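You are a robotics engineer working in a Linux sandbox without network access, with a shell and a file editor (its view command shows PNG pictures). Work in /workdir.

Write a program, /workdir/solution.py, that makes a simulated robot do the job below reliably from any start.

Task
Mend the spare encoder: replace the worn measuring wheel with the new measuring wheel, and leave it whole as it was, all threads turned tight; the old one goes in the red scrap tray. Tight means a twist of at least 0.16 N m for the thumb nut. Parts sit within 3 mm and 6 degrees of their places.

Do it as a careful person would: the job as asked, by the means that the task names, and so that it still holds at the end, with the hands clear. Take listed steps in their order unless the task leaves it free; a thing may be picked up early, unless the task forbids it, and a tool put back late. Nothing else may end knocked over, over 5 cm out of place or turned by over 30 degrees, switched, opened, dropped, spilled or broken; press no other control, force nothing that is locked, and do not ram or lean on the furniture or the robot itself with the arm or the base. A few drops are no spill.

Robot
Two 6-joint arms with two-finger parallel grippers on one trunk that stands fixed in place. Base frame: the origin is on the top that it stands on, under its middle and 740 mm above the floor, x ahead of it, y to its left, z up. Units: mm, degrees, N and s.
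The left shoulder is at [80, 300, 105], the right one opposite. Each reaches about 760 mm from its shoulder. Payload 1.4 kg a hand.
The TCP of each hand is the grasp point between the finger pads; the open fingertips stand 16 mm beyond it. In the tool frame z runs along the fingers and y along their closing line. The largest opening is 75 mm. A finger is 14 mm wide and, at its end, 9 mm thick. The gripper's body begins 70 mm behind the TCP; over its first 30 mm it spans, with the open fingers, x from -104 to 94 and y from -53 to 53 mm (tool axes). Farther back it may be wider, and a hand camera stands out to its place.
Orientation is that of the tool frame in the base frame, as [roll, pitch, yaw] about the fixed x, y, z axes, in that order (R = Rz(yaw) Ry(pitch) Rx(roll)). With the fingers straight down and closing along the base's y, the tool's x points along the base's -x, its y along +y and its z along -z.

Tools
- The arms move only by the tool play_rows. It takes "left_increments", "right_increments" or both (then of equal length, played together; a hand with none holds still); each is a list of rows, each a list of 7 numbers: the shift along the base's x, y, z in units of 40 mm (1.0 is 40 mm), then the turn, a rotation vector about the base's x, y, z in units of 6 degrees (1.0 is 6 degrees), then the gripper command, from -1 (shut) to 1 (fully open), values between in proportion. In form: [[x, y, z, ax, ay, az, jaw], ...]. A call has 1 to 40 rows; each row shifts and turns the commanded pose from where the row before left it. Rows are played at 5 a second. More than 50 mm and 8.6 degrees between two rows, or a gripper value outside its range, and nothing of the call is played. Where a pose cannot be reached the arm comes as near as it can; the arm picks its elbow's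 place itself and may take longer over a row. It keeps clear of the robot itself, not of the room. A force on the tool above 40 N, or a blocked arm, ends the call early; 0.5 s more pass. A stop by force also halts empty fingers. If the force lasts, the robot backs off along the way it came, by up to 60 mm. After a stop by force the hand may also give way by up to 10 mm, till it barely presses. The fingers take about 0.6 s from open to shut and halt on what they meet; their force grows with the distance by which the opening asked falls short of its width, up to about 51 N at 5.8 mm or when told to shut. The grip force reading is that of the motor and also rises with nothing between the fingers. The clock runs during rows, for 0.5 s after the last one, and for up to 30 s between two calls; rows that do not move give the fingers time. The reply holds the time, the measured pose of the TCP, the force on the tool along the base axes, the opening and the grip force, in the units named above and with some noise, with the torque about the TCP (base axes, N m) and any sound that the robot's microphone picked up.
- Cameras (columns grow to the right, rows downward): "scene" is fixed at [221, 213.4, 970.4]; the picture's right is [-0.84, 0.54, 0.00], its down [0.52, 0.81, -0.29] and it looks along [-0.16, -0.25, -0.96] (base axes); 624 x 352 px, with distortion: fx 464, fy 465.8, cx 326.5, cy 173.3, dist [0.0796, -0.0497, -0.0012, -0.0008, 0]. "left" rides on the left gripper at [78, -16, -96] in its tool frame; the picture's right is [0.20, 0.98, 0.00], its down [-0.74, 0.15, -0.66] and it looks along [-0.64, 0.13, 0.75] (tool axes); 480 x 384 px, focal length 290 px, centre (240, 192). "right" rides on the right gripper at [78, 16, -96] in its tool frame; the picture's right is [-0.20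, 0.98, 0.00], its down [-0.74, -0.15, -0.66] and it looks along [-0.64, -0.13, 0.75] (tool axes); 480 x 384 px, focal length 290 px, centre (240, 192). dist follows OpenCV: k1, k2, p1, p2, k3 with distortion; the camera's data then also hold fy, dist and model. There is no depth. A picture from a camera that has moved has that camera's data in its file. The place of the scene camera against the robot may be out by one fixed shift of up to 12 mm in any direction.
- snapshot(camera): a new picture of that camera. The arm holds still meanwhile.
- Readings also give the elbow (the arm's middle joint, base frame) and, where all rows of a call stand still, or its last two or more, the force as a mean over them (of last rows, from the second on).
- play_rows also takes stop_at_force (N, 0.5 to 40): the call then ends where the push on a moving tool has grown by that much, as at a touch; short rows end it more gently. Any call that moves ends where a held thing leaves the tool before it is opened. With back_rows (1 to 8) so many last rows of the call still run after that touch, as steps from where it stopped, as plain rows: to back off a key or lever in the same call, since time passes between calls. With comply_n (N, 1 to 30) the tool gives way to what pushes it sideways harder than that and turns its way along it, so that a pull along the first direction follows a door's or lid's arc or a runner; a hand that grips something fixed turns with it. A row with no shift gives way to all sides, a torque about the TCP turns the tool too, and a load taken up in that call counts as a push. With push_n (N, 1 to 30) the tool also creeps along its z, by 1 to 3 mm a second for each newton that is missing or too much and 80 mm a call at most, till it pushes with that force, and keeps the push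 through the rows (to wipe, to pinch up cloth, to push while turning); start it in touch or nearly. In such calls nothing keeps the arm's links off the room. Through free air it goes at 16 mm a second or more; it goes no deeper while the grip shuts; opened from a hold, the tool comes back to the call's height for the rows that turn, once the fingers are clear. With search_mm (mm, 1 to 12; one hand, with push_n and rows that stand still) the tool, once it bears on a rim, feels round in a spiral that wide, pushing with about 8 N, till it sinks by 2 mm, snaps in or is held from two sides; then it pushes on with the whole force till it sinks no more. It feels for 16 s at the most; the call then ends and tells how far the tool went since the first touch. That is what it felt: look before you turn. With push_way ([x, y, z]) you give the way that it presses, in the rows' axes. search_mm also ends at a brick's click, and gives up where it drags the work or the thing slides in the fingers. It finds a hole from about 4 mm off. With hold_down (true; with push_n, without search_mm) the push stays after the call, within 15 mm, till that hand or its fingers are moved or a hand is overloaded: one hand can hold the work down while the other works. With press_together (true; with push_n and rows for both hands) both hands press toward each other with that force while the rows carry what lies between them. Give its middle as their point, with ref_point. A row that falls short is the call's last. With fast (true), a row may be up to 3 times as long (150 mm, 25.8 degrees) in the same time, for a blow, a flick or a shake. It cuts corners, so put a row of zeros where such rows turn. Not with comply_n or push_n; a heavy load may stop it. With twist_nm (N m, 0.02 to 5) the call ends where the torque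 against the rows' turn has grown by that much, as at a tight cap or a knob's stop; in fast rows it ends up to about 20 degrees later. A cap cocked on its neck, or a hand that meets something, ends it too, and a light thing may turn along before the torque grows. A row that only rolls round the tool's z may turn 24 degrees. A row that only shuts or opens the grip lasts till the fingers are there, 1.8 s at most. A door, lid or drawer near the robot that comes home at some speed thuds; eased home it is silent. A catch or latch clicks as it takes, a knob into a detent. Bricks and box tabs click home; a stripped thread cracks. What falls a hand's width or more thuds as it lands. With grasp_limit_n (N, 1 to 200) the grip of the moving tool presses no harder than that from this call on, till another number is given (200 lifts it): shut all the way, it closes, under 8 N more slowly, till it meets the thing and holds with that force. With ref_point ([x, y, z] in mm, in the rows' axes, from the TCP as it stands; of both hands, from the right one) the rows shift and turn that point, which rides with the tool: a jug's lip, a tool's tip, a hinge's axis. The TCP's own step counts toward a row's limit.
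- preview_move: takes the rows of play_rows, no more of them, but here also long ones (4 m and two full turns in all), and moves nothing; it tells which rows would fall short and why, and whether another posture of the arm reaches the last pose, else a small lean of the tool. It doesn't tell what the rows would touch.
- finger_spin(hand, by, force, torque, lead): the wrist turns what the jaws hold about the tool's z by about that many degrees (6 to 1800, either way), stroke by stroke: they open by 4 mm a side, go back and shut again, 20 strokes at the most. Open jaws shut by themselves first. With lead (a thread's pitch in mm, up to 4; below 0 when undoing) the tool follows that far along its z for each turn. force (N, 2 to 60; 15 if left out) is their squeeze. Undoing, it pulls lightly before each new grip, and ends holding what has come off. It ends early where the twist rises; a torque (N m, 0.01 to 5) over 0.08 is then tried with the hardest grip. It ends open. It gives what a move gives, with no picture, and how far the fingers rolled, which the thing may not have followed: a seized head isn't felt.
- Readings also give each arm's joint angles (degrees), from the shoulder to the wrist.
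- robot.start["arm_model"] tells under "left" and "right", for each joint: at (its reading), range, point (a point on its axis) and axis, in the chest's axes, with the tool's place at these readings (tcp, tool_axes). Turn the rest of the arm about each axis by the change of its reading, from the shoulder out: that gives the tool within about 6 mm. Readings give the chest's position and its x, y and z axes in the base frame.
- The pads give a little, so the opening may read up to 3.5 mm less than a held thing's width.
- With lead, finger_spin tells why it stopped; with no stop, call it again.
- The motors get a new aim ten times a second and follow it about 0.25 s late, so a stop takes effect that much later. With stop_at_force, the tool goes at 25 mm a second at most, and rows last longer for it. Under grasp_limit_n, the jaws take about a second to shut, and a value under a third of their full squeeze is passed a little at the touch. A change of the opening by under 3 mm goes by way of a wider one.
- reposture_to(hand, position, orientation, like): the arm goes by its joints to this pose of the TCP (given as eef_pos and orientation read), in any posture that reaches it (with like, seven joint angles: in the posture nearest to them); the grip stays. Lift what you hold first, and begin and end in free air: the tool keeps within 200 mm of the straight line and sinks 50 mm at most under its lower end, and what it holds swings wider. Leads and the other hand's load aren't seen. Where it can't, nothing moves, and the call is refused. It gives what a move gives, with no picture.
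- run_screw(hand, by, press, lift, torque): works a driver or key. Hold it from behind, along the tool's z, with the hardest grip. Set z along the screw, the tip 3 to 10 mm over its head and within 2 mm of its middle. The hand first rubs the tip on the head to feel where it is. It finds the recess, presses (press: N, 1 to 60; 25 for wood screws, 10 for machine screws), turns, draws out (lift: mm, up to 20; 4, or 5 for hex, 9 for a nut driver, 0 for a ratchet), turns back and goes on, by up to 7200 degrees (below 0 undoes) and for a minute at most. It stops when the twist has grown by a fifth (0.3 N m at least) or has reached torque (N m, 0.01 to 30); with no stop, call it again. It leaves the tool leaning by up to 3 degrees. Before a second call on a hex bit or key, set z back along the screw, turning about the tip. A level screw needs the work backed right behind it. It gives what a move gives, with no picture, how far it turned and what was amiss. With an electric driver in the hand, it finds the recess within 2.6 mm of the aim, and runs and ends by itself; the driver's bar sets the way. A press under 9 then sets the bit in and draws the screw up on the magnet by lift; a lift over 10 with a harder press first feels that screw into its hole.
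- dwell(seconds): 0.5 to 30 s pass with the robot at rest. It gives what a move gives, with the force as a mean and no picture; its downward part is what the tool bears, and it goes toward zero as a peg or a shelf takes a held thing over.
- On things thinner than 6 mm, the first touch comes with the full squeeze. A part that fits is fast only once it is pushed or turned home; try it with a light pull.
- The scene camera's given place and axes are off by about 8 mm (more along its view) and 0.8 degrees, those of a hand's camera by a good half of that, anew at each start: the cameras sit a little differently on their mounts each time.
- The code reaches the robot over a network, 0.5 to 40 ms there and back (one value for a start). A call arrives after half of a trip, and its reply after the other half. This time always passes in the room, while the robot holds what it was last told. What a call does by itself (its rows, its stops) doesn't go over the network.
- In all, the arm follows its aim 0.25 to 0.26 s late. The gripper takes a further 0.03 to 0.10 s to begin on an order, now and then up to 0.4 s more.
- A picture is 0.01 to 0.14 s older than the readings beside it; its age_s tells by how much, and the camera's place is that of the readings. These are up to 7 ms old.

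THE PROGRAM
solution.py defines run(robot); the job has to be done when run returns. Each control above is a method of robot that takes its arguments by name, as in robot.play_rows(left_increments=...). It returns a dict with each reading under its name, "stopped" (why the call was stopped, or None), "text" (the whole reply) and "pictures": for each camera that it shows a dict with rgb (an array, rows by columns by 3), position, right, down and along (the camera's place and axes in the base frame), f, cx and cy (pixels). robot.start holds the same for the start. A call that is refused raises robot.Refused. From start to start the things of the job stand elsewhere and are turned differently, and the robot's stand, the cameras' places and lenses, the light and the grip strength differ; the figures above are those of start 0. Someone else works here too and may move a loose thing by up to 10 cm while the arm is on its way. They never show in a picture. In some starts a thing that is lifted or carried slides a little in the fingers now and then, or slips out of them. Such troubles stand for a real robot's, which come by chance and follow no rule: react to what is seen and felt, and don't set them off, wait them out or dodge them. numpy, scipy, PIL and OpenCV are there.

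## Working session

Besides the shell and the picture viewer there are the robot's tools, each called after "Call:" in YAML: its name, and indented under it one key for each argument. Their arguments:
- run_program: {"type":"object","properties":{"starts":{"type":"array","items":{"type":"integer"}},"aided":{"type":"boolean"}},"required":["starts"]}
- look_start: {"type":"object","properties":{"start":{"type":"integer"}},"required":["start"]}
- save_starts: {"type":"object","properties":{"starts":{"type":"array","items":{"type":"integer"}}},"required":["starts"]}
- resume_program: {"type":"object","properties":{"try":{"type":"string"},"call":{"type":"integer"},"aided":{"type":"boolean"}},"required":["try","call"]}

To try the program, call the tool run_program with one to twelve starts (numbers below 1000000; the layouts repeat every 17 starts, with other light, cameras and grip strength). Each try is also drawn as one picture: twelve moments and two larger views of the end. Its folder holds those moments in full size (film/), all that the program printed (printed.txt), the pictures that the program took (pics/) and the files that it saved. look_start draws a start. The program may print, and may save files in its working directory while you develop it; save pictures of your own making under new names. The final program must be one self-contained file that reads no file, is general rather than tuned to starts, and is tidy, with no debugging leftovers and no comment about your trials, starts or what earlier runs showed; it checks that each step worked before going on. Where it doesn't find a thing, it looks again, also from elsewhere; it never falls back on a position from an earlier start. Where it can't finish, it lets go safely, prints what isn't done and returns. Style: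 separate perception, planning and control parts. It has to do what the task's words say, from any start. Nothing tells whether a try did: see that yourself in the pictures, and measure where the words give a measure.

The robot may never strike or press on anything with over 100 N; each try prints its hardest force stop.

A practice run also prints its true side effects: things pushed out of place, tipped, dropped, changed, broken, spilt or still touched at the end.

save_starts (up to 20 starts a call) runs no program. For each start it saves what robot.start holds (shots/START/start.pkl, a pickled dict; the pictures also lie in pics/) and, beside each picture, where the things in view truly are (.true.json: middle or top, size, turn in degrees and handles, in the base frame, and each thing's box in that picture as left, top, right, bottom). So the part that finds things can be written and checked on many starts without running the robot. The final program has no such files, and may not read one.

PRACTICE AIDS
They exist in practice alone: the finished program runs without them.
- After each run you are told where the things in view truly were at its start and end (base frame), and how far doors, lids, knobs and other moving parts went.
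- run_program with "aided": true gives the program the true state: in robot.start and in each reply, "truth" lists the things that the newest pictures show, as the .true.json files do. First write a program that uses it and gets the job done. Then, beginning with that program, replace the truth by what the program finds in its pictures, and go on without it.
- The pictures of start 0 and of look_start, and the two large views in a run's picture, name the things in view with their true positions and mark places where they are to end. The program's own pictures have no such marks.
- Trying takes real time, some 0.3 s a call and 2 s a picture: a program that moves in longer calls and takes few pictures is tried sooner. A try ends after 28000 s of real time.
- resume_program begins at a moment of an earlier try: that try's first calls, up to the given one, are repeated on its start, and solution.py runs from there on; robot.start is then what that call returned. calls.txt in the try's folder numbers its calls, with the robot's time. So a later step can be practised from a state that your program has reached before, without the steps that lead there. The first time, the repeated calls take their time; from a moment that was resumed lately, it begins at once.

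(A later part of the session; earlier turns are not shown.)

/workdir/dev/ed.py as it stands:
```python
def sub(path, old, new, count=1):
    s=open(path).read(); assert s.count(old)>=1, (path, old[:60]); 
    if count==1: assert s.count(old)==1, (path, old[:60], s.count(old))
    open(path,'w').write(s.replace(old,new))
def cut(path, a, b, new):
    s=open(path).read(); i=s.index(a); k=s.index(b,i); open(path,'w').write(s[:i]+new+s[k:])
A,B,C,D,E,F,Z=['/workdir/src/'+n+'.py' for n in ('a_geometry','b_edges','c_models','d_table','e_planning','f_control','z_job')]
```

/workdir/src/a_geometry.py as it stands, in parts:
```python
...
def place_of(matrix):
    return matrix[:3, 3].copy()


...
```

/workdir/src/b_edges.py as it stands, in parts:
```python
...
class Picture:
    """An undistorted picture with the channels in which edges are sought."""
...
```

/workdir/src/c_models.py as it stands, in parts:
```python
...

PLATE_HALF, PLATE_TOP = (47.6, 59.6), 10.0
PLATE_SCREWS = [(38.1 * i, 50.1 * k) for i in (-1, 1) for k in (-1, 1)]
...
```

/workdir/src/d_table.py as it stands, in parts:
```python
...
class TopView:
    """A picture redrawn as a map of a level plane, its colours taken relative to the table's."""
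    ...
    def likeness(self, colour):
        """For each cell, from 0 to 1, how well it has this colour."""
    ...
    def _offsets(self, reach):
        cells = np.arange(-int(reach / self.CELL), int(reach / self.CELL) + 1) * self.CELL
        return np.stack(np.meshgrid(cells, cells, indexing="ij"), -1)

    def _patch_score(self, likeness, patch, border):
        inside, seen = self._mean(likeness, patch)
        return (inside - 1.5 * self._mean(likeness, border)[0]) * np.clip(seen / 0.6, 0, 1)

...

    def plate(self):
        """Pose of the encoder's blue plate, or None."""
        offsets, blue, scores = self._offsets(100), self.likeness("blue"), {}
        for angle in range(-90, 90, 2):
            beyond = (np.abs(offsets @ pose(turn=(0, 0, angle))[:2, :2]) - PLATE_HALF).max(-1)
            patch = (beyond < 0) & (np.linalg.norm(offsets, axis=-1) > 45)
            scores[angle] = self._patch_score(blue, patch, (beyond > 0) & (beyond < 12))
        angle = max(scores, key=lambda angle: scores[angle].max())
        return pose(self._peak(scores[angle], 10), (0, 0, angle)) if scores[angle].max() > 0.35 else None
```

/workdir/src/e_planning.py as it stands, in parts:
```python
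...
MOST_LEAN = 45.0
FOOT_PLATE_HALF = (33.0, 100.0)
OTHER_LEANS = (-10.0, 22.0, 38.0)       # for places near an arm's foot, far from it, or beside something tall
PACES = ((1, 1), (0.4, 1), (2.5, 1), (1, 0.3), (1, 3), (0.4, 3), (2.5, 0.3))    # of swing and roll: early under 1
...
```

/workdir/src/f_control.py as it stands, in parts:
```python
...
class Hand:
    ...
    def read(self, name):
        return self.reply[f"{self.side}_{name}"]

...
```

View /workdir/dev/v.png

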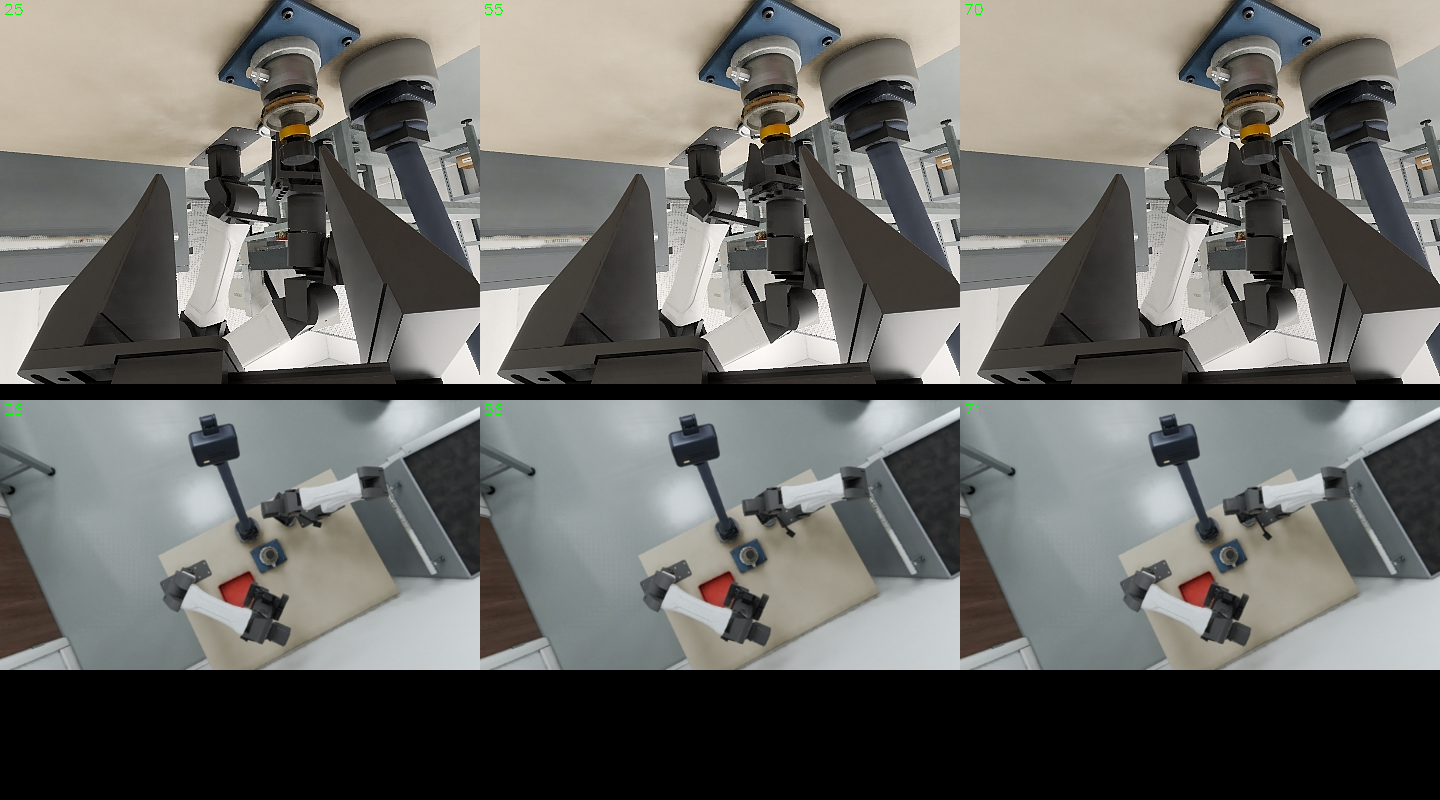

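```bash
cd /workdir && cat > dev/t42.py <<'EOF'
import sys,pickle,numpy as np
sys.path.insert(0,'/workdir/dev'); from kin import *
np.set_printoptions(precision=2,suppress=True,linewidth=170)
L=pickle.load(open('/workdir/runs/024_start228/log.pkl','rb')); K=Kin(L[0][2],'left')
for i,(n,k,o) in enumerate(L):
    if n=='play_rows' and 'left_increments' in k and i>28:
        q=np.array(o['left_joint angles'])[K.idx]; p,R,P,A=K.fk(q,True)
        F=np.array(o['left_wrist_force']); M=np.array(o['left_moment'])
        tau=np.array([A[j]@(np.cross(p-P[j],F)/1000+M) for j in range(6)])
        print(i,q,F,'tau',tau)
print(P,p)
EOF
python3 dev/t42.py | tail -42
```

```text
30 [113.1 -27.6 132.8  66.8  86.3 -52.1] [-1.4 -1.6  3.3] tau [ 0.13 -0.45 -1.32 -0.48  0.   -0.05]
31 [113.3 -27.8 134.3  65.4  86.4 -52. ] [ 0.9 -3.7  2.9] tau [-0.33 -0.39 -1.45 -0.69  0.38 -0.11]
32 [113.5 -27.9 135.2  64.6  86.1 -52.1] [ 0.5 -0.7  2. ] tau [-0.15 -0.24 -0.59 -0.08  0.19  0.01]
33 [113.5 -27.8 136.3  63.3  86.2 -52.2] [ 0.  -0.5  2. ] tau [-0.01 -0.25 -0.6  -0.09  0.09 -0.04]
34 [113.5 -27.6 137.2  62.1  86.2 -52.3] [ 0.5 -0.1  0.7] tau [-0.11 -0.01 -0.07  0.11  0.1   0.02]
35 [113.5 -27.6 138.4  60.9  86.2 -52.3] [-0.3  0.4  1.1] tau [ 0.03 -0.06 -0.14  0.13 -0.03  0.05]
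36 [113.6 -27.4 139.5  59.6  86.2 -52.3] [-0.8 -1.4  2.8] tau [ 0.07 -0.39 -1.1  -0.35  0.03 -0.06]
37 [113.5 -27.3 140.4  58.3  86.2 -52.3] [-0.6  1.1  1.4] tau [ 0.12 -0.13 -0.12  0.2  -0.15  0.07]
38 [113.5 -27.3 141.1  57.4  86.2 -52.3] [-2.4 -0.7  5.7] tau [ 0.27 -0.64 -1.7  -0.22 -0.18  0.06]
39 [113.3 -27.  141.3  57.1  86.  -52.3] [-2.7 -1.4  9. ] tau [ 0.29 -0.89 -2.52 -0.18 -0.17  0.05]
42 [113.1 -27.4 129.5  70.8  85.9 -52.7] [ 0.6  0.1 -2.6] tau [-0.1   0.28  0.68  0.02  0.02  0.01]
45 [113.5 -28.  133.1  67.8  85.8 -59.2] [ 0.5 -2.4  0.8] tau [-0.19 -0.11 -0.67 -0.46  0.23 -0.08]
46 [113.7 -28.1 134.1  66.6  85.5 -59.8] [-0.9 -0.5  0.4] tau [ 0.04 -0.04 -0.28 -0.17 -0.06  0.06]
47 [113.9 -28.1 135.4  65.5  85.6 -59.7] [ 0.1 -2.3  0.8] tau [-0.19 -0.13 -0.71 -0.47  0.2  -0.02]
48 [114.  -28.  136.4  64.3  85.6 -59.7] [ 1.5 -1.   1.9] tau [-0.31 -0.24 -0.54 -0.06  0.33 -0.01]
49 [114.  -28.  137.4  63.1  85.6 -59.6] [ 1.2 -2.   2.1] tau [-0.24 -0.28 -0.85 -0.29  0.39 -0.13]
50 [114.1 -28.  138.1  62.4  85.6 -59.6] [ 0.7 -1.3  5.9] tau [-0.15 -0.59 -1.53 -0.03  0.28 -0.06]
51 [114.1 -28.  138.3  62.2  85.7 -59.6] [ 0.8 -1.4  9.5] tau [-0.22 -0.97 -2.37  0.04  0.32 -0.01]
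52 [114.2 -27.3 140.5  58.9  85.7 -59.9] [ 0.5 -3.   3.1] tau [-0.21 -0.46 -1.43 -0.55  0.36 -0.13]
53 [114.2 -27.3 141.1  58.   85.7 -59.8] [-0.4 -2.7  6.4] tau [-0.05 -0.8  -2.19 -0.49  0.24 -0.12]
54 [114.  -27.2 141.3  57.9  85.6 -59.9] [-2.  -0.8  9.3] tau [ 0.23 -0.99 -2.48 -0.1  -0.06  0.03]
57 [113.7 -27.8 129.7  72.3  85.3 -60.5] [ 1.1  0.5 -2.5] tau [-0.13  0.31  0.83  0.21  0.11  0.01]
60 [114.1 -28.1 133.   68.9  85.4 -66.5] [ 0.7 -1.4  1.9] tau [-0.26 -0.22 -0.68 -0.2   0.25  0.04]
61 [114.5 -28.1 134.1  67.9  85.4 -66.9] [ 1.  -1.7  1.2] tau [-0.25 -0.13 -0.55 -0.23  0.32 -0.05]
62 [114.6 -28.4 135.5  66.7  85.4 -67.1] [-0.5 -2.6  2.5] tau [-0.1  -0.35 -1.26 -0.6   0.22 -0.05]
63 [114.3 -28.7 135.9  66.3  85.3 -67.3] [-2.1 -0.1  7. ] tau [ 0.21 -0.66 -1.77  0.01 -0.13  0.11]
64 [114.5 -28.5 137.6  64.1  85.2 -67.5] [ 0.  -0.5  1.2] tau [-0.04 -0.15 -0.4  -0.09  0.14 -0.01]
65 [114.4 -28.4 138.2  63.4  85.2 -67.6] [-2.  -0.8  5. ] tau [ 0.26 -0.54 -1.53 -0.23 -0.1  -0.02]
66 [114.4 -28.1 138.3  63.1  85.1 -67.6] [-1.6 -1.1  9.5] tau [ 0.14 -0.95 -2.52 -0.09  0.07  0.01]
67 [114.5 -27.8 140.5  60.   85.2 -67.5] [-0.2 -0.2  2.9] tau [ 0.08 -0.33 -0.74 -0.01  0.04 -0.07]
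68 [114.5 -27.4 141.1  59.2  85.1 -67.5] [-2.5 -2.5  4.9] tau [ 0.3  -0.67 -2.05 -0.68 -0.07 -0.13]
69 [114.5 -27.7 141.6  58.4  85.2 -67.5] [-0.7  0.8  7.2] tau [ 0.11 -0.52 -1.3   0.47 -0.06  0.09]
72 [114.2 -28.  129.7  74.   85.  -67.6] [-0.7 -0.6 -2.8] tau [ 0.09  0.27  0.42 -0.29 -0.11 -0.04]
[[ 60.1  300.    64.1 ]
 [ 51.91 281.75 105.  ]
 [102.73 394.8  338.18]
 [ -0.66 164.89 347.16]
 [-19.07 123.9  276.34]
 [ -6.78 158.68 238.29]] [ 22.49 152.81 103.42]
```

```bash
cd /workdir && python3 - <<'EOF'
exec(open('/workdir/dev/ed.py').read())
sub(D,'''    def plate(self):''','''    def robot_place(self, feet):
        """Where the base frame lies on this map, judged by the grey inner ends of the arms' foot plates."""
        offsets, total = self._offsets(50), 0.0
        for foot in feet:
            inward = -np.sign(foot[1])
            beyond = np.maximum(np.abs(offsets[..., 0]) - FOOT_PLATE_HALF[0], inward * offsets[..., 1])
            near_end = inward * offsets[..., 1] > -24
            score = self._patch_score(self.likeness("dull"), near_end & (beyond < 0) & (beyond > -10),
                                      near_end & (beyond > 0) & (beyond < 10))
            end = (foot[:2] + (0, inward * FOOT_PLATE_HALF[1]) + self._offsets(40) - self.GRID[0, 0]) / self.CELL
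            total = total + map_coordinates(score.clip(0), np.moveaxis(end, -1, 0), order=1)
        print("robot", round(total.max(), 2))  # DEBUG
        return np.r_[self._offsets(40)[total > 0.95 * total.max()].mean(0), 0.0] if total.max() > 0.5 else np.zeros(3)

    def plate(self):''')
sub(E,"FOOT_PLATE_HALF = (33.0, 100.0)\n","")
sub(C,"PLATE_HALF, PLATE_TOP =","FOOT_PLATE_HALF = (33.0, 100.0)        # of the plate under each arm\nPLATE_HALF, PLATE_TOP =")
EOF
cat > dev/t43.py <<'EOF'
exec(open('/workdir/dev/load.py').read())
res=[]
for i in range(37):
    st=pickle.load(open(f'/workdir/shots/{i}/start.pkl','rb'))
    pic=Picture(st['pictures']['scene']); cam=pic.stated_pose
    feet=[np.array(st['arm_model'][s]['point'][0]) for s in ('left','right')]
    off=place_of(TopView(pic,cam,10).plate())-[130,30,0]
    o=TopView(pic,cam,0).robot_place(feet); res.append(o-off); print(i,off,o-off,feet[0])
print(np.mean(res,0),np.std(res,0))
EOF
python3 dev/t43.py | paste - - 
```

```text
robot 1.66	0 [ 5. -4.  0.] [ 0. -1.  0.] [ 60.  300.  -40.9]
robot 1.71	1 [6. 8. 0.] [1. 0. 0.] [ 60.  300.  -40.9]
robot 1.61	2 [15.  9.  0.] [2. 0. 0.] [ 60.  300.  -40.9]
robot 1.52	3 [1. 0. 0.] [ 0. -1.  0.] [ 60.  300.  -40.9]
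robot 1.75	4 [9. 1. 0.] [ 0. -1.  0.] [ 60.  300.  -40.9]
robot 1.58	5 [  1. -13.   0.] [0. 0. 0.] [ 60.  300.  -40.9]
robot 1.5	6 [ 3. 15.  0.] [-0.33  0.33  0.  ] [ 60.  300.  -40.9]
robot 0.99	7 [-15.   2.   0.] [ 0. -1.  0.] [ 60.  300.  -40.9]
robot 1.61	8 [-5.  1.  0.] [0. 0. 0.] [ 60.  300.  -40.9]
robot 1.45	9 [-10.   4.   0.] [1. 0. 0.] [ 60.  300.  -40.9]
robot 1.33	10 [-2.67  4.67  0.  ] [-2.19 -0.1   0.  ] [ 60.  300.  -40.9]
robot 1.73	11 [-3. 14.  0.] [0. 1. 0.] [ 60.  300.  -40.9]
robot 1.62	12 [-2.  8.  0.] [1. 0. 0.] [ 60.  300.  -40.9]
robot 1.6	13 [ 4. -8.  0.] [-1.  0.  0.] [ 60.  300.  -40.9]
robot 1.68	14 [ -3. -27.   0.] [-0.33  0.33  0.  ] [ 60.  300.  -40.9]
robot 1.64	15 [-27.  13.   0.] [ 0. -1.  0.] [ 60.  300.  -40.9]
robot 1.64	16 [18. 10.  0.] [1. 0. 0.] [ 60.  300.  -40.9]
robot 1.52	17 [3. 6. 0.] [-0.33  1.33  0.  ] [ 60.  300.  -40.9]
robot 1.73	18 [ 8. 25.  0.] [1. 1. 0.] [ 60.  300.  -40.9]
robot 1.7	19 [ 3. -8.  0.] [0. 0. 0.] [ 60.  300.  -40.9]
robot 1.16	20 [ 5. -2.  0.] [-1.67  0.67  0.  ] [ 60.  300.  -40.9]
robot 1.68	21 [-1. -9.  0.] [0. 0. 0.] [ 60.  300.  -40.9]
robot 1.56	22 [12.33 -0.33  0.  ] [ 0.67 -0.67  0.  ] [ 60.  300.  -40.9]
robot 1.31	23 [6. 8. 0.] [-1.  2.  0.] [ 60.  300.  -40.9]
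robot 1.52	24 [19. -2.  0.] [-0.33  0.67  0.  ] [ 60.  300.  -40.9]
robot 1.63	25 [ 17. -15.   0.] [1.  0.5 0. ] [ 60.  300.  -40.9]
robot 1.59	26 [7. 9. 0.] [-1.  0.  0.] [ 60.  300.  -40.9]
robot 1.71	27 [-13.  10.   0.] [0. 0. 0.] [ 60.  300.  -40.9]
robot 1.72	28 [12.  5.  0.] [1. 0. 0.] [ 60.  300.  -40.9]
robot 1.73	29 [26.  5.  0.] [0.  0.5 0. ] [ 60.  300.  -40.9]
robot 1.6	30 [8.25 2.25 0.  ] [-0.25 -0.25  0.  ] [ 60.  300.  -40.9]
robot 1.57	31 [  3. -27.   0.] [ 0. -2.  0.] [ 60.  300.  -40.9]
robot 1.66	32 [-3.  3.  0.] [0. 1. 0.] [ 60.  300.  -40.9]
robot 1.54	33 [-1. -7.  0.] [-0.33 -0.33  0.  ] [ 60.  300.  -40.9]
robot 1.66	34 [ 0.8 -9.6  0. ] [0.2 1.6 0. ] [ 60.  300.  -40.9]
robot 1.72	35 [-3. -8.  0.] [ 0. -2.  0.] [ 60.  300.  -40.9]
robot 1.74	36 [-13.6  13.2   0. ] [0.27 1.47 0.  ] [ 60.  300.  -40.9]
[0.04 0.06 0.  ] [0.78 0.88 0.  ]	
```

```bash
cd /workdir && wc -l src/*.py && cat src/a_geometry.py src/d_table.py
```

```text
  108 src/a_geometry.py
  225 src/b_edges.py
  285 src/c_models.py
   95 src/d_table.py
  262 src/e_planning.py
  257 src/f_control.py
  535 src/z_job.py
 1767 total
"""Replace the measuring wheel of the spare encoder.

The arms' readings are only roughly true, so every close move is aimed by the hand's own camera:
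models of the fingers, the encoder and the loose parts are fitted to the edges in its pictures.

Parts: geometry, perception, planning, control, the job.  Units: mm, degrees, N, N m.
"""
from dataclasses import dataclass, replace
from itertools import chain, product

import cv2
import numpy as np
from scipy.ndimage import map_coordinates
from scipy.spatial.transform import Rotation


class Trouble(Exception):
    """A step did not work and cannot be put right."""


class Retry(Exception):
    """A step did not work, but may when begun anew."""


# =====================================================================================
# Geometry: poses are 4 x 4 matrices
# =====================================================================================

def pose(position=(0, 0, 0), turn=(0, 0, 0)):
    """Pose from a position and a rotation vector."""
    matrix = np.eye(4)
    matrix[:3, :3] = Rotation.from_rotvec(np.asarray(turn, float), degrees=True).as_matrix()
    matrix[:3, 3] = position
    return matrix


def pose_from_axes(position, x, y, z):
    matrix = pose(position)
    matrix[:3, :3] = Rotation.from_matrix(np.array([x, y, z], float).T).as_matrix()
    return matrix


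def inverse(matrix):
    return np.linalg.inv(matrix)


def carry(matrix, points):
    return np.asarray(points, float) @ matrix[:3, :3].T + matrix[:3, 3]


def place_of(matrix):
    return matrix[:3, 3].copy()


def difference(start, end):
    """Shift and rotation vector, both in the outer axes, that lead from one pose to another."""
    turn = Rotation.from_matrix(end[:3, :3] @ start[:3, :3].T).as_rotvec(degrees=True)
    return np.r_[end[:3, 3] - start[:3, 3], turn]


def nudged(matrix, shift=(0, 0, 0), turn=(0, 0, 0), pivot=None):
    """The pose turned about a pivot (its own origin by default) and shifted, in the outer axes."""
    pivot = place_of(matrix) if pivot is None else np.asarray(pivot, float)
    return pose(pivot + shift, turn) @ pose(-pivot) @ matrix


def raised(matrix, height):
    return nudged(matrix, (0, 0, height))


def tool_pose(position, heading, lean=0.0):
    """Fingers down, the camera looking towards the heading; a lean swings the tips that way."""
    return pose(position, (0, 0, heading)) @ pose(turn=(0, 180 - lean, 0))


def bearing(vector):
    return float(np.degrees(np.arctan2(vector[1], vector[0])))


def direction(angle):
    angle = np.radians(angle)
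    return np.stack([np.cos(angle), np.sin(angle), np.zeros_like(angle)], -1)


def heading_of(tool):
    return wrapped(bearing(tool[:3, 1]) - 90)


def lean_of(tool):
    return float(np.degrees(np.arctan2(tool[:3, 2] @ direction(heading_of(tool)), -tool[2, 2])))


def tilt_of(matrix):
    return float(np.degrees(np.arccos(np.clip(matrix[2, 2], -1, 1))))


def is_upright(matrix):
    return tilt_of(matrix) < 7


def wrapped(angle, period=360.0):
    return (angle + period / 2) % period - period / 2


def length(vector):
    return float(np.linalg.norm(vector))


# =====================================================================================
# Perception: searching the table top by colour, with any camera
# =====================================================================================

class TopView:
    """A picture redrawn as a map of a level plane, its colours taken relative to the table's."""
    CELL = 2.0
    GRID = np.stack(np.meshgrid(np.arange(-90, 500, CELL), np.arange(-420, 420, CELL), indexing="ij"), -1)

    def __init__(self, picture, camera, height):
        points = carry(inverse(camera), np.dstack([self.GRID, np.full(self.GRID.shape[:2], height)]))
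        pixels = picture.project(points).astype(np.float32)
        steep = np.linalg.norm(self.GRID - camera[:2, 3], axis=-1) < 1.7 * (camera[2, 3] - height)
        self.known = picture.shows(pixels) & (points[..., 2] > 0) & steep
        rgb = cv2.remap(picture.rgb, pixels[..., 0], pixels[..., 1], cv2.INTER_LINEAR) + 8
        middle = self.known & (np.abs(self.GRID - (170, 0)) < (200, 330)).all(-1)
        samples = rgb[middle] if middle.any() else rgb.reshape(-1, 3)
        table = np.median(samples[samples.sum(1) >= np.median(samples.sum(1))], 0)
        red, green, blue = np.log(rgb / table).transpose(2, 0, 1)
        self.light, self.redness, self.blueness, self.goldness = np.exp(green), red - green, blue - red, green - blue

    def likeness(self, colour):
        """For each cell, from 0 to 1, how well it has this colour."""
        def between(values, low, high):
            return np.clip((values - low) / (high - low), 0, 1)

        plain = between(self.redness, 0.4, 0.2) * between(self.blueness, 0.45, 0.3) * between(self.goldness, 0.6, 0.3)
        lit = between(self.light, 0.3, 0.45)
        return {"red": between(self.redness, 0.4, 0.7),
                "blue": between(self.blueness, 0.25, 0.45) * between(self.redness, -0.08, -0.2),
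                "brass": between(self.goldness, 0.25, 0.55) * between(self.redness, 0.7, 0.45),
                "black": between(self.light, 0.6, 0.4) * plain,
                "steel": between(self.blueness, 0.03, 0.11) * plain * lit,
                "dull": between(self.light, 0.9, 0.7) * plain * between(self.light, 0.15, 0.3)}[colour]

    def table_coloured(self, least_light, tint):
        return self.known & (self.light > least_light) & (np.abs(self.blueness) < tint) & (np.abs(self.redness) < tint + 0.02)

    def room(self):
        """For each cell, how far the table round it is seen to be bare."""
        bare = cv2.medianBlur(np.pad(self.table_coloured(0.6, 0.08).astype(np.uint8), 3), 5)
        return cv2.distanceTransform(bare, cv2.DIST_L2, 5)[3:-3, 3:-3] * self.CELL

    def _mean(self, values, window):
        """Mean over the known cells of a window round each cell, and the share of it that is known."""
        window = window.astype(np.float32) / window.sum()
        total, known = (cv2.filter2D((layer * self.known).astype(np.float32), -1, window,
                                     borderType=cv2.BORDER_CONSTANT) for layer in (values, 1.0))
        return total / np.maximum(known, 0.05), known

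    def _offsets(self, reach):
        cells = np.arange(-int(reach / self.CELL), int(reach / self.CELL) + 1) * self.CELL
        return np.stack(np.meshgrid(cells, cells, indexing="ij"), -1)

    def _patch_score(self, likeness, patch, border):
        inside, seen = self._mean(likeness, patch)
        return (inside - 1.5 * self._mean(likeness, border)[0]) * np.clip(seen / 0.6, 0, 1)

    def _peak(self, score, radius):
        peak = self.GRID[np.unravel_index(score.argmax(), score.shape)]
        top = (score > 0.95 * score.max()) & (np.linalg.norm(self.GRID - peak, axis=-1) < radius)
        return np.r_[self.GRID[top].mean(0), 0.0]

    def spot(self, colour, radius, weight):
        """The place that looks most like a round patch of this colour on the table, or None."""
        spread = np.linalg.norm(self._offsets(1.5 * radius + 8), axis=-1)
        border = (spread > 1.25 * radius + 2) & (spread < 1.5 * radius + 8)
        ground = self.table_coloured(0.35, 0.08) | (self.likeness("red") + self.likeness("blue") > 0.5)
        grounded = np.clip((np.prod(self._mean(ground, border), axis=0) - 0.15) / 0.2, 0, 1)
        score = self._patch_score(self.likeness(colour), spread < 0.9 * radius, border) * grounded * weight
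        return self._peak(score, radius) if score.max() > 0.35 else None

    def robot_place(self, feet):
        """Where the base frame lies on this map, judged by the grey inner ends of the arms' foot plates."""
        offsets, total = self._offsets(50), 0.0
        for foot in feet:
            inward = -np.sign(foot[1])
            beyond = np.maximum(np.abs(offsets[..., 0]) - FOOT_PLATE_HALF[0], inward * offsets[..., 1])
            near_end = inward * offsets[..., 1] > -24
            score = self._patch_score(self.likeness("dull"), near_end & (beyond < 0) & (beyond > -10),
                                      near_end & (beyond > 0) & (beyond < 10))
            end = (foot[:2] + (0, inward * FOOT_PLATE_HALF[1]) + self._offsets(40) - self.GRID[0, 0]) / self.CELL
            total = total + map_coordinates(score.clip(0), np.moveaxis(end, -1, 0), order=1)
        print("robot", round(total.max(), 2))  # DEBUG
        return np.r_[self._offsets(40)[total > 0.95 * total.max()].mean(0), 0.0] if total.max() > 0.5 else np.zeros(3)

    def plate(self):
        """Pose of the encoder's blue plate, or None."""
        offsets, blue, scores = self._offsets(100), self.likeness("blue"), {}
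        for angle in range(-90, 90, 2):
            beyond = (np.abs(offsets @ pose(turn=(0, 0, angle))[:2, :2]) - PLATE_HALF).max(-1)
            patch = (beyond < 0) & (np.linalg.norm(offsets, axis=-1) > 45)
            scores[angle] = self._patch_score(blue, patch, (beyond > 0) & (beyond < 12))
        angle = max(scores, key=lambda angle: scores[angle].max())
        return pose(self._peak(scores[angle], 10), (0, 0, angle)) if scores[angle].max() > 0.35 else None
```

```bash
cd /workdir && cat src/e_planning.py
```

```text
# =====================================================================================
# Planning: grips, routes and places to lay things down
# =====================================================================================

FULL_OPENING, SHUT = 75.0, 0.0
LOW_TRAVEL = 45.0                       # least height of the fingertips or the load on the way
LEAST_GAP, AMPLE_GAP = -15.0, 20.0      # as the generous balls below measure it
MOST_LEAN = 45.0
OTHER_LEANS = (-10.0, 22.0, 38.0)       # for places near an arm's foot, far from it, or beside something tall
PACES = ((1, 1), (0.4, 1), (2.5, 1), (1, 0.3), (1, 3), (0.4, 3), (2.5, 0.3))    # of swing and roll: early under 1

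# Balls (x, y, z, radius) that fill one half of the gripper, its camera and the wrist.
GRIPPER_BALLS = [(-12, 30, -20, 18), (-30, 28, -50, 25), (-80, 28, -90, 25), (-52, 0, -90, 25), (-25, 28, -90, 25),
                 (-45, 0, -150, 35), (-100, 0, -165, 45), (-45, 0, -240, 60), (78, 12, -96, 22)]
BODY_CORNERS = list(product((-104, 94), (-53, 53), (-70,)))


def opening_for(width):
    return min(width + 16, FULL_OPENING)


def lowest_tip(tool, opening=0.0):
    return carry(tool, list(product((-7, 7), (-opening / 2, opening / 2), (FINGER_REACH,))))[:, 2].min()


def pads_at(height, lean):
    """The tool's pose, at heading 0, with the middle of its pads at this height over the origin."""
    return tool_pose((0, 0, height), 0, lean) @ pose((0, 0, -PAD_MIDDLE))


def stance_for(part, lean):
    """The tool's pose, at heading 0, for holding an upright part whose underside is at the origin."""
    return pads_at(part.tip_height - lowest_tip(pads_at(0, lean)), lean)


def stance_with(hold):
    """The tool's pose, at heading 0, that keeps a held part upright at the origin."""
    return pose(turn=(0, 0, -heading_of(inverse(hold)))) @ inverse(hold)


def tool_at(place, heading, stance):
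    return pose(place, (0, 0, heading)) @ stance


def square_heading(heading, flat):
    """The nearest heading at which the pads lie parallel to a hexagon with a flat facing this way."""
    return heading + wrapped(flat - 90 - heading, 60)


def upright_grips(part, place, natural, flat=None):
    """(cost, tool) for taking an upright part.  A wheel sits best with the pads parallel to a flat of its bore."""
    for lean, turn in product((part.grip_lean, *OTHER_LEANS), range(-120, 121, 15)):
        heading = turn + (natural if flat is None else square_heading(natural, flat))
        askew = 0 if flat is None else abs(square_heading(heading, flat) - heading)
        cost = 0 if lean == part.grip_lean else max(7, 0.35 * lean)
        yield cost + 0.3 * askew, tool_at(place, heading, stance_for(part, lean))


def tumbled_grips(part, found):
    """(cost, tool) for taking a part that has any pose, so that it can be turned the right way up."""
    width, tilt, (_, foot, top) = part.width_when(found), tilt_of(found), max(part.solids)
    across = direction(bearing(found[:3, 2]) + 90) @ found[:3, :3]
    level = found @ pose(turn=(0, 0, bearing(across) - 90))         # the same pose with its y level
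    floor = part.lowest(found)
    for lean in part.grip_lean + np.arange(-185, 175, 5.0):
        if abs(abs(lean) - tilt) > MOST_LEAN or tilt < 45 < abs(lean):
            continue
        stance = stance_for(part, lean) if tilt < 45 else pads_at((foot + top) / 2, lean)
        to_turn = abs(wrapped(lean, 180) if part.either_way_up else lean)
        cost = 0.4 * max(0, to_turn - part.tipping_angle) + 4 * (lean != part.grip_lean)
        for roll in range(0, 360, 15):
            tool = level @ pose(turn=(0, 0, roll)) @ stance
            tool = raised(tool, max(0, floor + 1.3 - lowest_tip(tool, width)))
            slope, sway = 180 - tilt_of(tool), abs(np.degrees(np.arcsin(tool[2, 1])))
            if slope <= MOST_LEAN and sway < 12:
                yield cost + 0.1 * slope + 0.4 * sway, tool


def lay_down_poses(part, hold, place, natural):
    """(cost, tool) for laying down what is held, as nearly upright as the hand can turn it."""
    upright = stance_with(hold)
    wanted = wrapped(lean_of(upright), 180) if part.either_way_up else lean_of(upright)
    for lean in {float(np.clip(wanted, -limit, limit)) for limit in (MOST_LEAN, 40, 35, 25, 10)}:
        attitude = nudged(upright, turn=(0, lean_of(upright) - lean, 0)) @ hold
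        stance = part.set_on(np.zeros(3), attitude) @ inverse(hold)
        for turn in range(-105, 106, 15):
            yield 0.5 * abs(wanted - lean), tool_at(place, natural + turn, stance)


def gripper_balls(tool, opening=FULL_OPENING):
    """The centres and radii of balls that fill the hand."""
    half = np.array([(0, opening / 2 + 5, 8, 8), *GRIPPER_BALLS])
    balls = np.vstack([half, half * [1, -1, 1, 1]])
    return carry(tool, balls[:, :3]), balls[:, 3]


def front_of(tool):
    centres, radii = gripper_balls(tool)
    return (centres[:, 0] + radii).max()


def clearance(tool, opening, obstacles):
    """The least gap between the hand and upright cylinders (x, y, radius, top)."""
    centres, radii = gripper_balls(tool, opening)
    beside = np.linalg.norm(centres[:, None, :2] - obstacles[:, :2], axis=-1) - obstacles[:, 2]
    above = centres[:, None, 2] - obstacles[:, 3]
    gaps = np.where((beside > 0) & (above > 0), np.hypot(beside, above), np.maximum(beside, above))
    return float((gaps - radii[:, None]).min())


class Layout:
    """What is known about where things are, in the frame in which the encoder was first seen."""

    def __init__(self, feet, rest):
        self.feet, self.origin = feet, np.zeros(3)      # the arms' feet in the base frame, and that frame's place
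        self.front = front_of(rest) + 30                # the room is known to be free only as far as the hands rest
        self.encoder, self.room = None, None
        self.places = {}
        self.ruled_out = []                             # places where a thing was sought in vain
        self.tumbled = set()                            # parts that may not be upright

    def settle_on(self, encoder, room):
        self.encoder, self.room = encoder, room
        self.places = {part: self.on_axis(part.seat) for part in (WORN_WHEEL, WASHER, NUT)}

    def foot(self, side):
        return self.feet[side] + self.origin

    def outward(self, side, place):
        """The heading at which an arm reaches a place most naturally."""
        return bearing(place - self.foot(side))

    def on_axis(self, height):
        return place_of(self.encoder) + [0, 0, height]

    def from_axis(self, places):
        return np.linalg.norm(np.asarray(places)[..., :2] - self.encoder[:2, 3], axis=-1)

    @property
    def shaft_flat(self):
        return bearing(self.encoder[:3, 1])

    def on_spindle(self, part):
        return part in self.places and self.from_axis(self.places[part]) < 6

    def seated(self, part):
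        return self.on_spindle(part) and self.places[part][2] < part.seat + 3

    def in_tray(self, part):
        return length((self.places[part] - self.places[TRAY])[:2]) < TRAY.radius - part.radius + 5

    @property
    def stack(self):
        """The parts on the spindle with their heights, the lowest first."""
        return sorted(((part, place[2]) for part, place in self.places.items() if self.on_spindle(part)),
                      key=lambda pair: pair[1])

    def likelihood(self, thing, cells):
        """How much a patch of the thing's colour counts at these places: little by the robot's fixtures."""
        def distance(place):
            return np.linalg.norm(cells - place[:2], axis=-1)

        weight = np.interp(distance(self.origin), (45, 75), (0, 1)) * (self.from_axis(cells) > 40)
        for side in self.feet:
            beyond = np.maximum(np.abs(cells - self.foot(side)[:2]) - FOOT_PLATE_HALF, 0)
            weight *= np.interp(np.linalg.norm(beyond, axis=-1), (0, 22), (0.33, 1)) * (distance(self.foot(side)) > 50)
        if thing is not TRAY:
            for place in self.ruled_out + [place for other, place in self.places.items() if other not in (TRAY, thing)]:
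                weight *= distance(place) > 20
        return weight

    def encoder_cylinders(self):
        return [(*self.encoder[:2, 3], radius, top) for radius, _, top in encoder_solids(self.stack)]

    def obstacles(self, part, place):
        """Upright cylinders (x, y, radius, top) to keep off when holding a part at this place."""
        rows = [(*self.origin[:2], 40, 1000), (*self.encoder[:2, 3], PLATE_HALF[1], PLATE_TOP), *self.encoder_cylinders()]
        rows += [(*carry(self.encoder, (*screw, 0))[:2], 10, PLATE_TOP + 3) for screw in PLATE_SCREWS]
        for side in self.feet:
            x, y, _ = self.foot(side)
            rows += [(x, y, 60, 160), (x, y - 65 * np.sign(y), 45, 70)]
        rows += [(*spot[:2], thing.radius, spot[2] + thing.height) for thing, spot in self.places.items()
                 if thing is not part and length((spot - place)[:2]) > thing.radius]
        return np.array(rows)

    def overreach(self, tool):
        return max(0.0, front_of(tool) - self.front - self.origin[0])

    def ranked(self, side, part, place, opening, options):
        """Those of the (cost, tool) options for a part at this place that are safe, the best first."""
        natural, obstacles, merits = self.outward(side, place), self.obstacles(part, place), []
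        for cost, tool in options:
            roll = abs(wrapped(heading_of(tool) - natural))
            if roll > 110 or self.overreach(tool) or carry(tool, BODY_CORNERS)[:, 2].min() < min(place[2], 0) + 4:
                continue
            gap = min(clearance(tool, opening, obstacles), AMPLE_GAP)
            inward = -np.degrees(np.arcsin(tool[:3, 2] @ direction(natural)))      # the wrist hardly bends that way
            if gap > LEAST_GAP:
                merits.append((gap - cost - 0.05 * roll - max(0, inward - 10), tool))
        return [tool for _, tool in sorted(merits, key=lambda entry: -entry[0])]

    def grips(self, side, part, found, flat=None):
        """Tool poses for taking a part that has this pose."""
        place = part.footing(found)
        natural = self.outward(side, place)
        options = upright_grips(part, place_of(found), natural, flat) if is_upright(found) else tumbled_grips(part, found)
        return self.ranked(side, part, place, opening_for(part.width_when(found)), options)

    def put_downs(self, side, part, hold, opening, place):
        """Tool poses for laying a held part down at this place."""
        return self.ranked(side, part, place, opening, lay_down_poses(part, hold, place, self.outward(side, place)))

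    def safe_height(self, place, hang):
        """Height at which a TCP with something hanging this far below it passes over a place."""
        if self.encoder is None:
            return hang + NUT.seat + NUT.height + 12
        top = max(top for _, _, top in encoder_solids(self.stack))
        return hang + float(np.interp(self.from_axis(place), (75, 145), (top + 12, LOW_TRAVEL)))

    def passable(self, tool, hang):
        """The pose drawn back and raised as far as it takes to pass everything."""
        tool = nudged(tool, (-self.overreach(tool), 0, 0))
        tool = raised(tool, max(0, self.safe_height(place_of(tool), hang) - tool[2, 3]))
        while self.encoder is not None and clearance(tool, FULL_OPENING, np.array(self.encoder_cylinders())) < 8:
            tool = raised(tool, 8)
        return tool

    def routes(self, side, start, target, hang):
        """Ways up from the start, round the arm's foot and down to the target, the most direct first."""
        def polar(tool):
            out, heading = place_of(tool) - foot, heading_of(tool)
            lean = difference(pose(), inverse(tool_pose((0, 0, 0), heading)) @ tool)[3:]
            return np.r_[length(out[:2]), bearing(out), wrapped(heading - bearing(out)), tool[2, 3], lean]

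        foot = self.foot(side)
        first, last = polar(start), polar(target)
        count = min(30, 2 + int(max(length(place_of(target) - place_of(start)) / 25, abs(last[2] - first[2]) / 15,
                                    length(last[4:] - first[4:]) / 15)))
        lean_paces = (4 if start[2, 3] > target[2, 3] else 0.25, 0)     # low down the wrist is freest
        for lean_pace, (swing_pace, roll_pace) in product(lean_paces, PACES):
            poses = []
            for share in np.linspace(0, 1, count):
                paces = np.array([1, swing_pace, roll_pace, 1, *[lean_pace] * 3])
                radius, swing, roll, height, *lean = first + (last - first) * share ** paces
                tool = tool_pose(foot + radius * direction(swing) + [0, 0, height], swing + roll) @ pose(turn=lean)
                poses.append(self.passable(tool, hang))
            yield poses + [target]

    def parking_place(self, *sides):
        """A bare place out in front of the robot, not far from the encoder, that these arms reach."""
        cells = TopView.GRID
        reaches = np.array([np.linalg.norm(cells - self.foot(side)[:2], axis=-1) for side in sides])
        room = np.min([self.room] + [np.linalg.norm(cells - spot[:2], axis=-1) - 1.4 * thing.radius
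                                     for thing, spot in self.places.items()], axis=0)
        usable = (reaches.min(0) > 210) & (reaches.max(0) < 450) & (self.from_axis(cells) > 135) & (room > 35)
        usable &= (cells[..., 0] > self.origin[0] + 170) & (cells[..., 0] < self.origin[0] + self.front - 160)
        if not usable.any():
            raise Trouble("there is no room to lay a part down")
        merit = np.where(usable, 3 * np.minimum(room, 65) - self.from_axis(cells) - 0.3 * reaches.max(0), -np.inf)
        return np.r_[cells[np.unravel_index(merit.argmax(), merit.shape)], 0.0]
```

```bash
cd /workdir && cat src/f_control.py
```

```text
# =====================================================================================
# Control: one hand, moved in the true frame
# =====================================================================================

ROW_SHIFT, ROW_TURN, MOST_ROWS = 40.0, 6.0, 40
MOST_LEAD = np.array([10, 10, 20, 4, 4, 4])
TOUCH_LEAD = 6.0            # the arm presses with about 1 N for each mm by which the command leads
BACKLASH = 10.0             # lead that friction may swallow where the way reverses


def between(start, end, shift_step, turn_step):
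    """Evenly spaced poses after start, up to end."""
    change = difference(start, end)
    count = max(1, int(np.ceil(max(length(change[:3]) / shift_step, length(change[3:]) / turn_step))))
    return [nudged(start, change[:3] * k / count, change[3:] * k / count) for k in range(1, count + 1)]


class Hand:
    """An arm with its gripper and camera."""

    def __init__(self, robot, side):
        self.robot, self.side, self.reply = robot, side, robot.start
        self.foot = np.array(robot.start["arm_model"][side]["point"][0], float) * [1, 1, 0]
        self.rest = self.command = self.reading
        self.asked_opening = FULL_OPENING
        self.mount = designed_mount(side)
        self.error, self.error_bearing = np.zeros(6), 0.0       # how far the tool truly lies from its reading
        self.lag = None                                         # how far it trails the command on its way down
        self.droop = 8.0                                        # and on its way up
        self.load, self.hold = None, None                       # the part held, and its pose in the tool frame

    def read(self, name):
        return self.reply[f"{self.side}_{name}"]

    @property
    def reading(self):
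        turn = Rotation.from_euler("xyz", self.read("orientation"), degrees=True).as_rotvec(degrees=True)
        return pose(self.read("eef_pos"), turn)

    @property
    def opening(self):
        return self.read("grip_width")

    @property
    def tool(self):
        return self._corrected(self.reading, 1)

    @property
    def height(self):
        return self.tool[2, 3]

    @property
    def camera(self):
        return self.tool @ self.mount

    @property
    def aim(self):
        """The commanded pose in the true frame."""
        return self._corrected(self.command, 1)

    @property
    def carried(self):
        """The pose of the part held."""
        return self.tool @ self.hold

    @property
    def hang(self):
        """How far the fingertips or their load reach below the TCP."""
        return max(FINGER_REACH, self.height - self.load.lowest(self.carried) if self.load else 0)

    def _corrected(self, tool, sign):
        """The error added or taken off; its tilt swings round with the arm."""
        read_place = place_of(tool) - (self.error[:3] if sign < 0 else 0)
        swing = pose(turn=(0, 0, bearing(read_place - self.foot) - self.error_bearing))
        return nudged(tool, sign * self.error[:3], sign * carry(swing, self.error[3:]))

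    def learn(self, true_tool):
        self.error = difference(self.reading, true_tool)
        self.error_bearing = bearing(place_of(self.reading) - self.foot)

    def look(self, with_fingers=False):
        picture = Picture(self.robot.snapshot(camera=self.side)["pictures"][self.side])
        if not with_fingers:
            cover_fingers(picture, self.mount, self.opening)
        return picture

    def _rows(self, steps):
        rows, last = [], self.command
        for target, opening in steps:
            command = self._corrected(target, -1)
            change = difference(last, command) / ([ROW_SHIFT] * 3 + [ROW_TURN] * 3)
            rows.append([*change.round(6).tolist(), float(np.clip(2 * opening / FULL_OPENING - 1, -1, 1))])
            last = command
        return {f"{self.side}_increments": rows}, last

    def play(self, steps, **options):
        """Play (true pose, opening) rows; returns why the call was cut short, or None."""
        for first in range(0, len(steps), MOST_ROWS):
            batch = steps[first:first + MOST_ROWS]
            rows, self.command = self._rows(batch)
            self.asked_opening = batch[-1][1]
            self.reply = self.robot.play_rows(**rows, **options)
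            hitch = self.reply["stopped"] or ("out of reach" if "out of reach" in self.reply["text"] else None)
            if hitch:
                self.command = self.reading
            if self.load and self.opening < self.load.grip_width - 9:
                part, self.load = self.load, None
                raise Retry(f"the {part.name} slipped out of the fingers")
            if hitch:
                return hitch
        return None

    def _steps(self, targets, speed, opening=None):
        steps, last = [], self.aim
        for target in targets:
            steps += between(last, target, speed / 5, 8.0)
            last = target
        return [(step, self.asked_opening if opening is None else opening) for step in steps]

    def reaches(self, *targets):
        """Whether the arm can pass through these poses."""
        rows, _ = self._rows([(target, self.asked_opening) for target in targets])
        return "short" not in self.robot.preview_move(**rows)["text"]

    def move(self, *targets, speed=120.0, **options):
        return self.play(self._steps(targets, speed), **options)

    def travel(self, route):
        self.lag = None
        return self.move(*route, speed=150)

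    def grip(self, opening, **options):
        return self.play([(self.aim, opening)] * 2, **options)

    def grasp(self, part, place):
        """Shut on a part that has this pose."""
        self.grip(SHUT)
        if not -6 < self.opening - part.width_when(place) < 2.5:
            self.grip(opening_for(max(part.width_when(place), self.opening)))
            raise Retry(f"the fingers missed the {part.name}")
        self.load, self.hold = part, inverse(self.tool) @ place
        self.hold[1, 3] = 0.0

    def release(self):
        self.relax()
        self.load = None
        self.grip(opening_for(self.opening + 2))

    def _steer(self, target, shift, gain):
        """Move the command by a shift and by a share of what the tool misses the target by."""
        lead = difference(target, self.aim) + gain * difference(self.tool, target)
        lead = np.clip(lead, -MOST_LEAD, MOST_LEAD)
        lead[2] = self.aim[2, 3] + shift - target[2, 3]
        return self.move(nudged(target, lead[:3], lead[3:]))

    def settle(self, target, within=0.8, degrees=0.8, tries=5):
        """Lead the command on until friction has let the tool come to the target."""
        for _ in range(tries):
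            miss = difference(self.tool, target)
            if length(miss[:2]) < within and abs(miss[2]) < 2 * within and length(miss[3:]) < degrees:
                return
            self._steer(target, 0.8 * miss[2], 0.8)

    def lower(self, line, height, step=4.0, gain=0.7):
        """Go down to a height along the vertical through a pose; tells whether something stopped the tool."""
        moving = False
        if self.lag is None:
            self.lag = self.height - self.aim[2, 3] + BACKLASH
        while self.height > height + 0.5:
            if self.surplus > TOUCH_LEAD:
                return True
            before, drop = self.height, min(step, self.height - height)
            drop = drop if moving else max(drop, 2.0)
            if self._steer(line, -drop, gain if self.surplus < 2 else 0):
                return True
            moving = before - self.height > 0.7 * drop
            if moving:
                self.lag = self.height - self.aim[2, 3]
        return False

    @property
    def surplus(self):
        """How much farther the command has gone down than the tool has followed it."""
        return self.height - self.aim[2, 3] - (self.lag or 0)

    def relax(self):
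        """Take the command back so far that the tool bears on nothing."""
        if self.surplus > 0:
            self.move(raised(self.aim, self.surplus + 1))

    def ease_off(self):
        """Lift the tool just clear of what it bears on, since fingers that scrape the table jolt the arm."""
        if self.surplus > 1.5:
            clear = self.height + 1.2
            self.relax()
            for _ in range(8):
                if self.height > clear:
                    break
                self.move(raised(self.aim, 1.5))

    def rise(self, height, speed=50.0):
        """Go straight up to at least this height; tells whether the tool got there."""
        self.lag = None
        while self.height < height and self.aim[2, 3] - self.height < 20:
            goal = max(height + self.droop, self.aim[2, 3] + height - self.height) + 1
            if self.move(raised(self.aim, goal - self.aim[2, 3]), speed=speed):
                break
        return self.height > height - 3

    def wiggle(self, shift, roll, tilt):
        """Circle, roll and rock the load while it bears on something, to let it find its way."""
        centre, pivot = self.aim, place_of(self.aim @ self.hold)
        poses = [nudged(centre, size * shift * direction(60.0 * k),
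                        size * tilt * direction(-45.0 * k) + [0, 0, size * roll * np.sin(k * np.pi / 6)], pivot)
                 for k, size in enumerate(np.interp(np.arange(25), (0, 3, 20, 24), (0, 1, 1, 0)))]
        self.play([(step, self.asked_opening) for step in poses])

    def roll_till_it_sinks(self):
        """Turn a hexagonal bore that bears on its shaft until the two match."""
        start = self.height
        for _ in range(16):
            self.move(*self.turning(4))
            if start - self.height > 2:
                return

    def turning(self, angle, rate=8.0):
        """Poses that turn the command about the upright axis of what is held, following the thread."""
        centre = place_of(self.aim) + (place_of(self.carried) - place_of(self.tool) if self.load else 0)
        count = int(np.ceil(abs(angle) / rate))
        return [nudged(self.aim, (0, 0, PITCH * turn / 360), (0, 0, turn), centre)
                for turn in np.linspace(0, angle, count + 1)[1:]]

    def regrip(self, target, lead, opening):
        """Open, roll back to the target and shut again; returns a better lead for the next time."""
        self.load = None
        self.play([(self.aim, opening)] + self._steps([nudged(target, lead[:3], lead[3:])], 120, opening))
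        lead = np.clip(lead + 0.6 * difference(self.tool, target), -MOST_LEAD, MOST_LEAD)
        self.settle(target, 2.0, 2.5, tries=2)
        self.grip(SHUT)
        return lead

    def comes_up(self):
        """Pull lightly on what is held; tells whether it followed."""
        start, before = self.aim, self.height
        self.move(raised(start, 14), speed=25)
        print("rise", round(self.height - before, 1))  # DEBUG
        if self.height - before > 4:
            return True
        self.move(start)
        return False

    def outlines(self):
        """Point sets whose hulls hold the gripper and the arm's links."""
        cube = np.array([[x, y, z] for x in (-1, 1) for y in (-1, 1) for z in (-1, 1)])
        elbow, wrist = np.array(self.read("elbow")), carry(self.tool, (-45, 0, -240))
        return [carry(self.tool, cube * (140, 75, 130) + (10, 0, -110)),
                np.vstack([self.foot + 45 * cube, elbow + 50 * cube]), np.vstack([elbow + 50 * cube, wrist + 50 * cube])]
```

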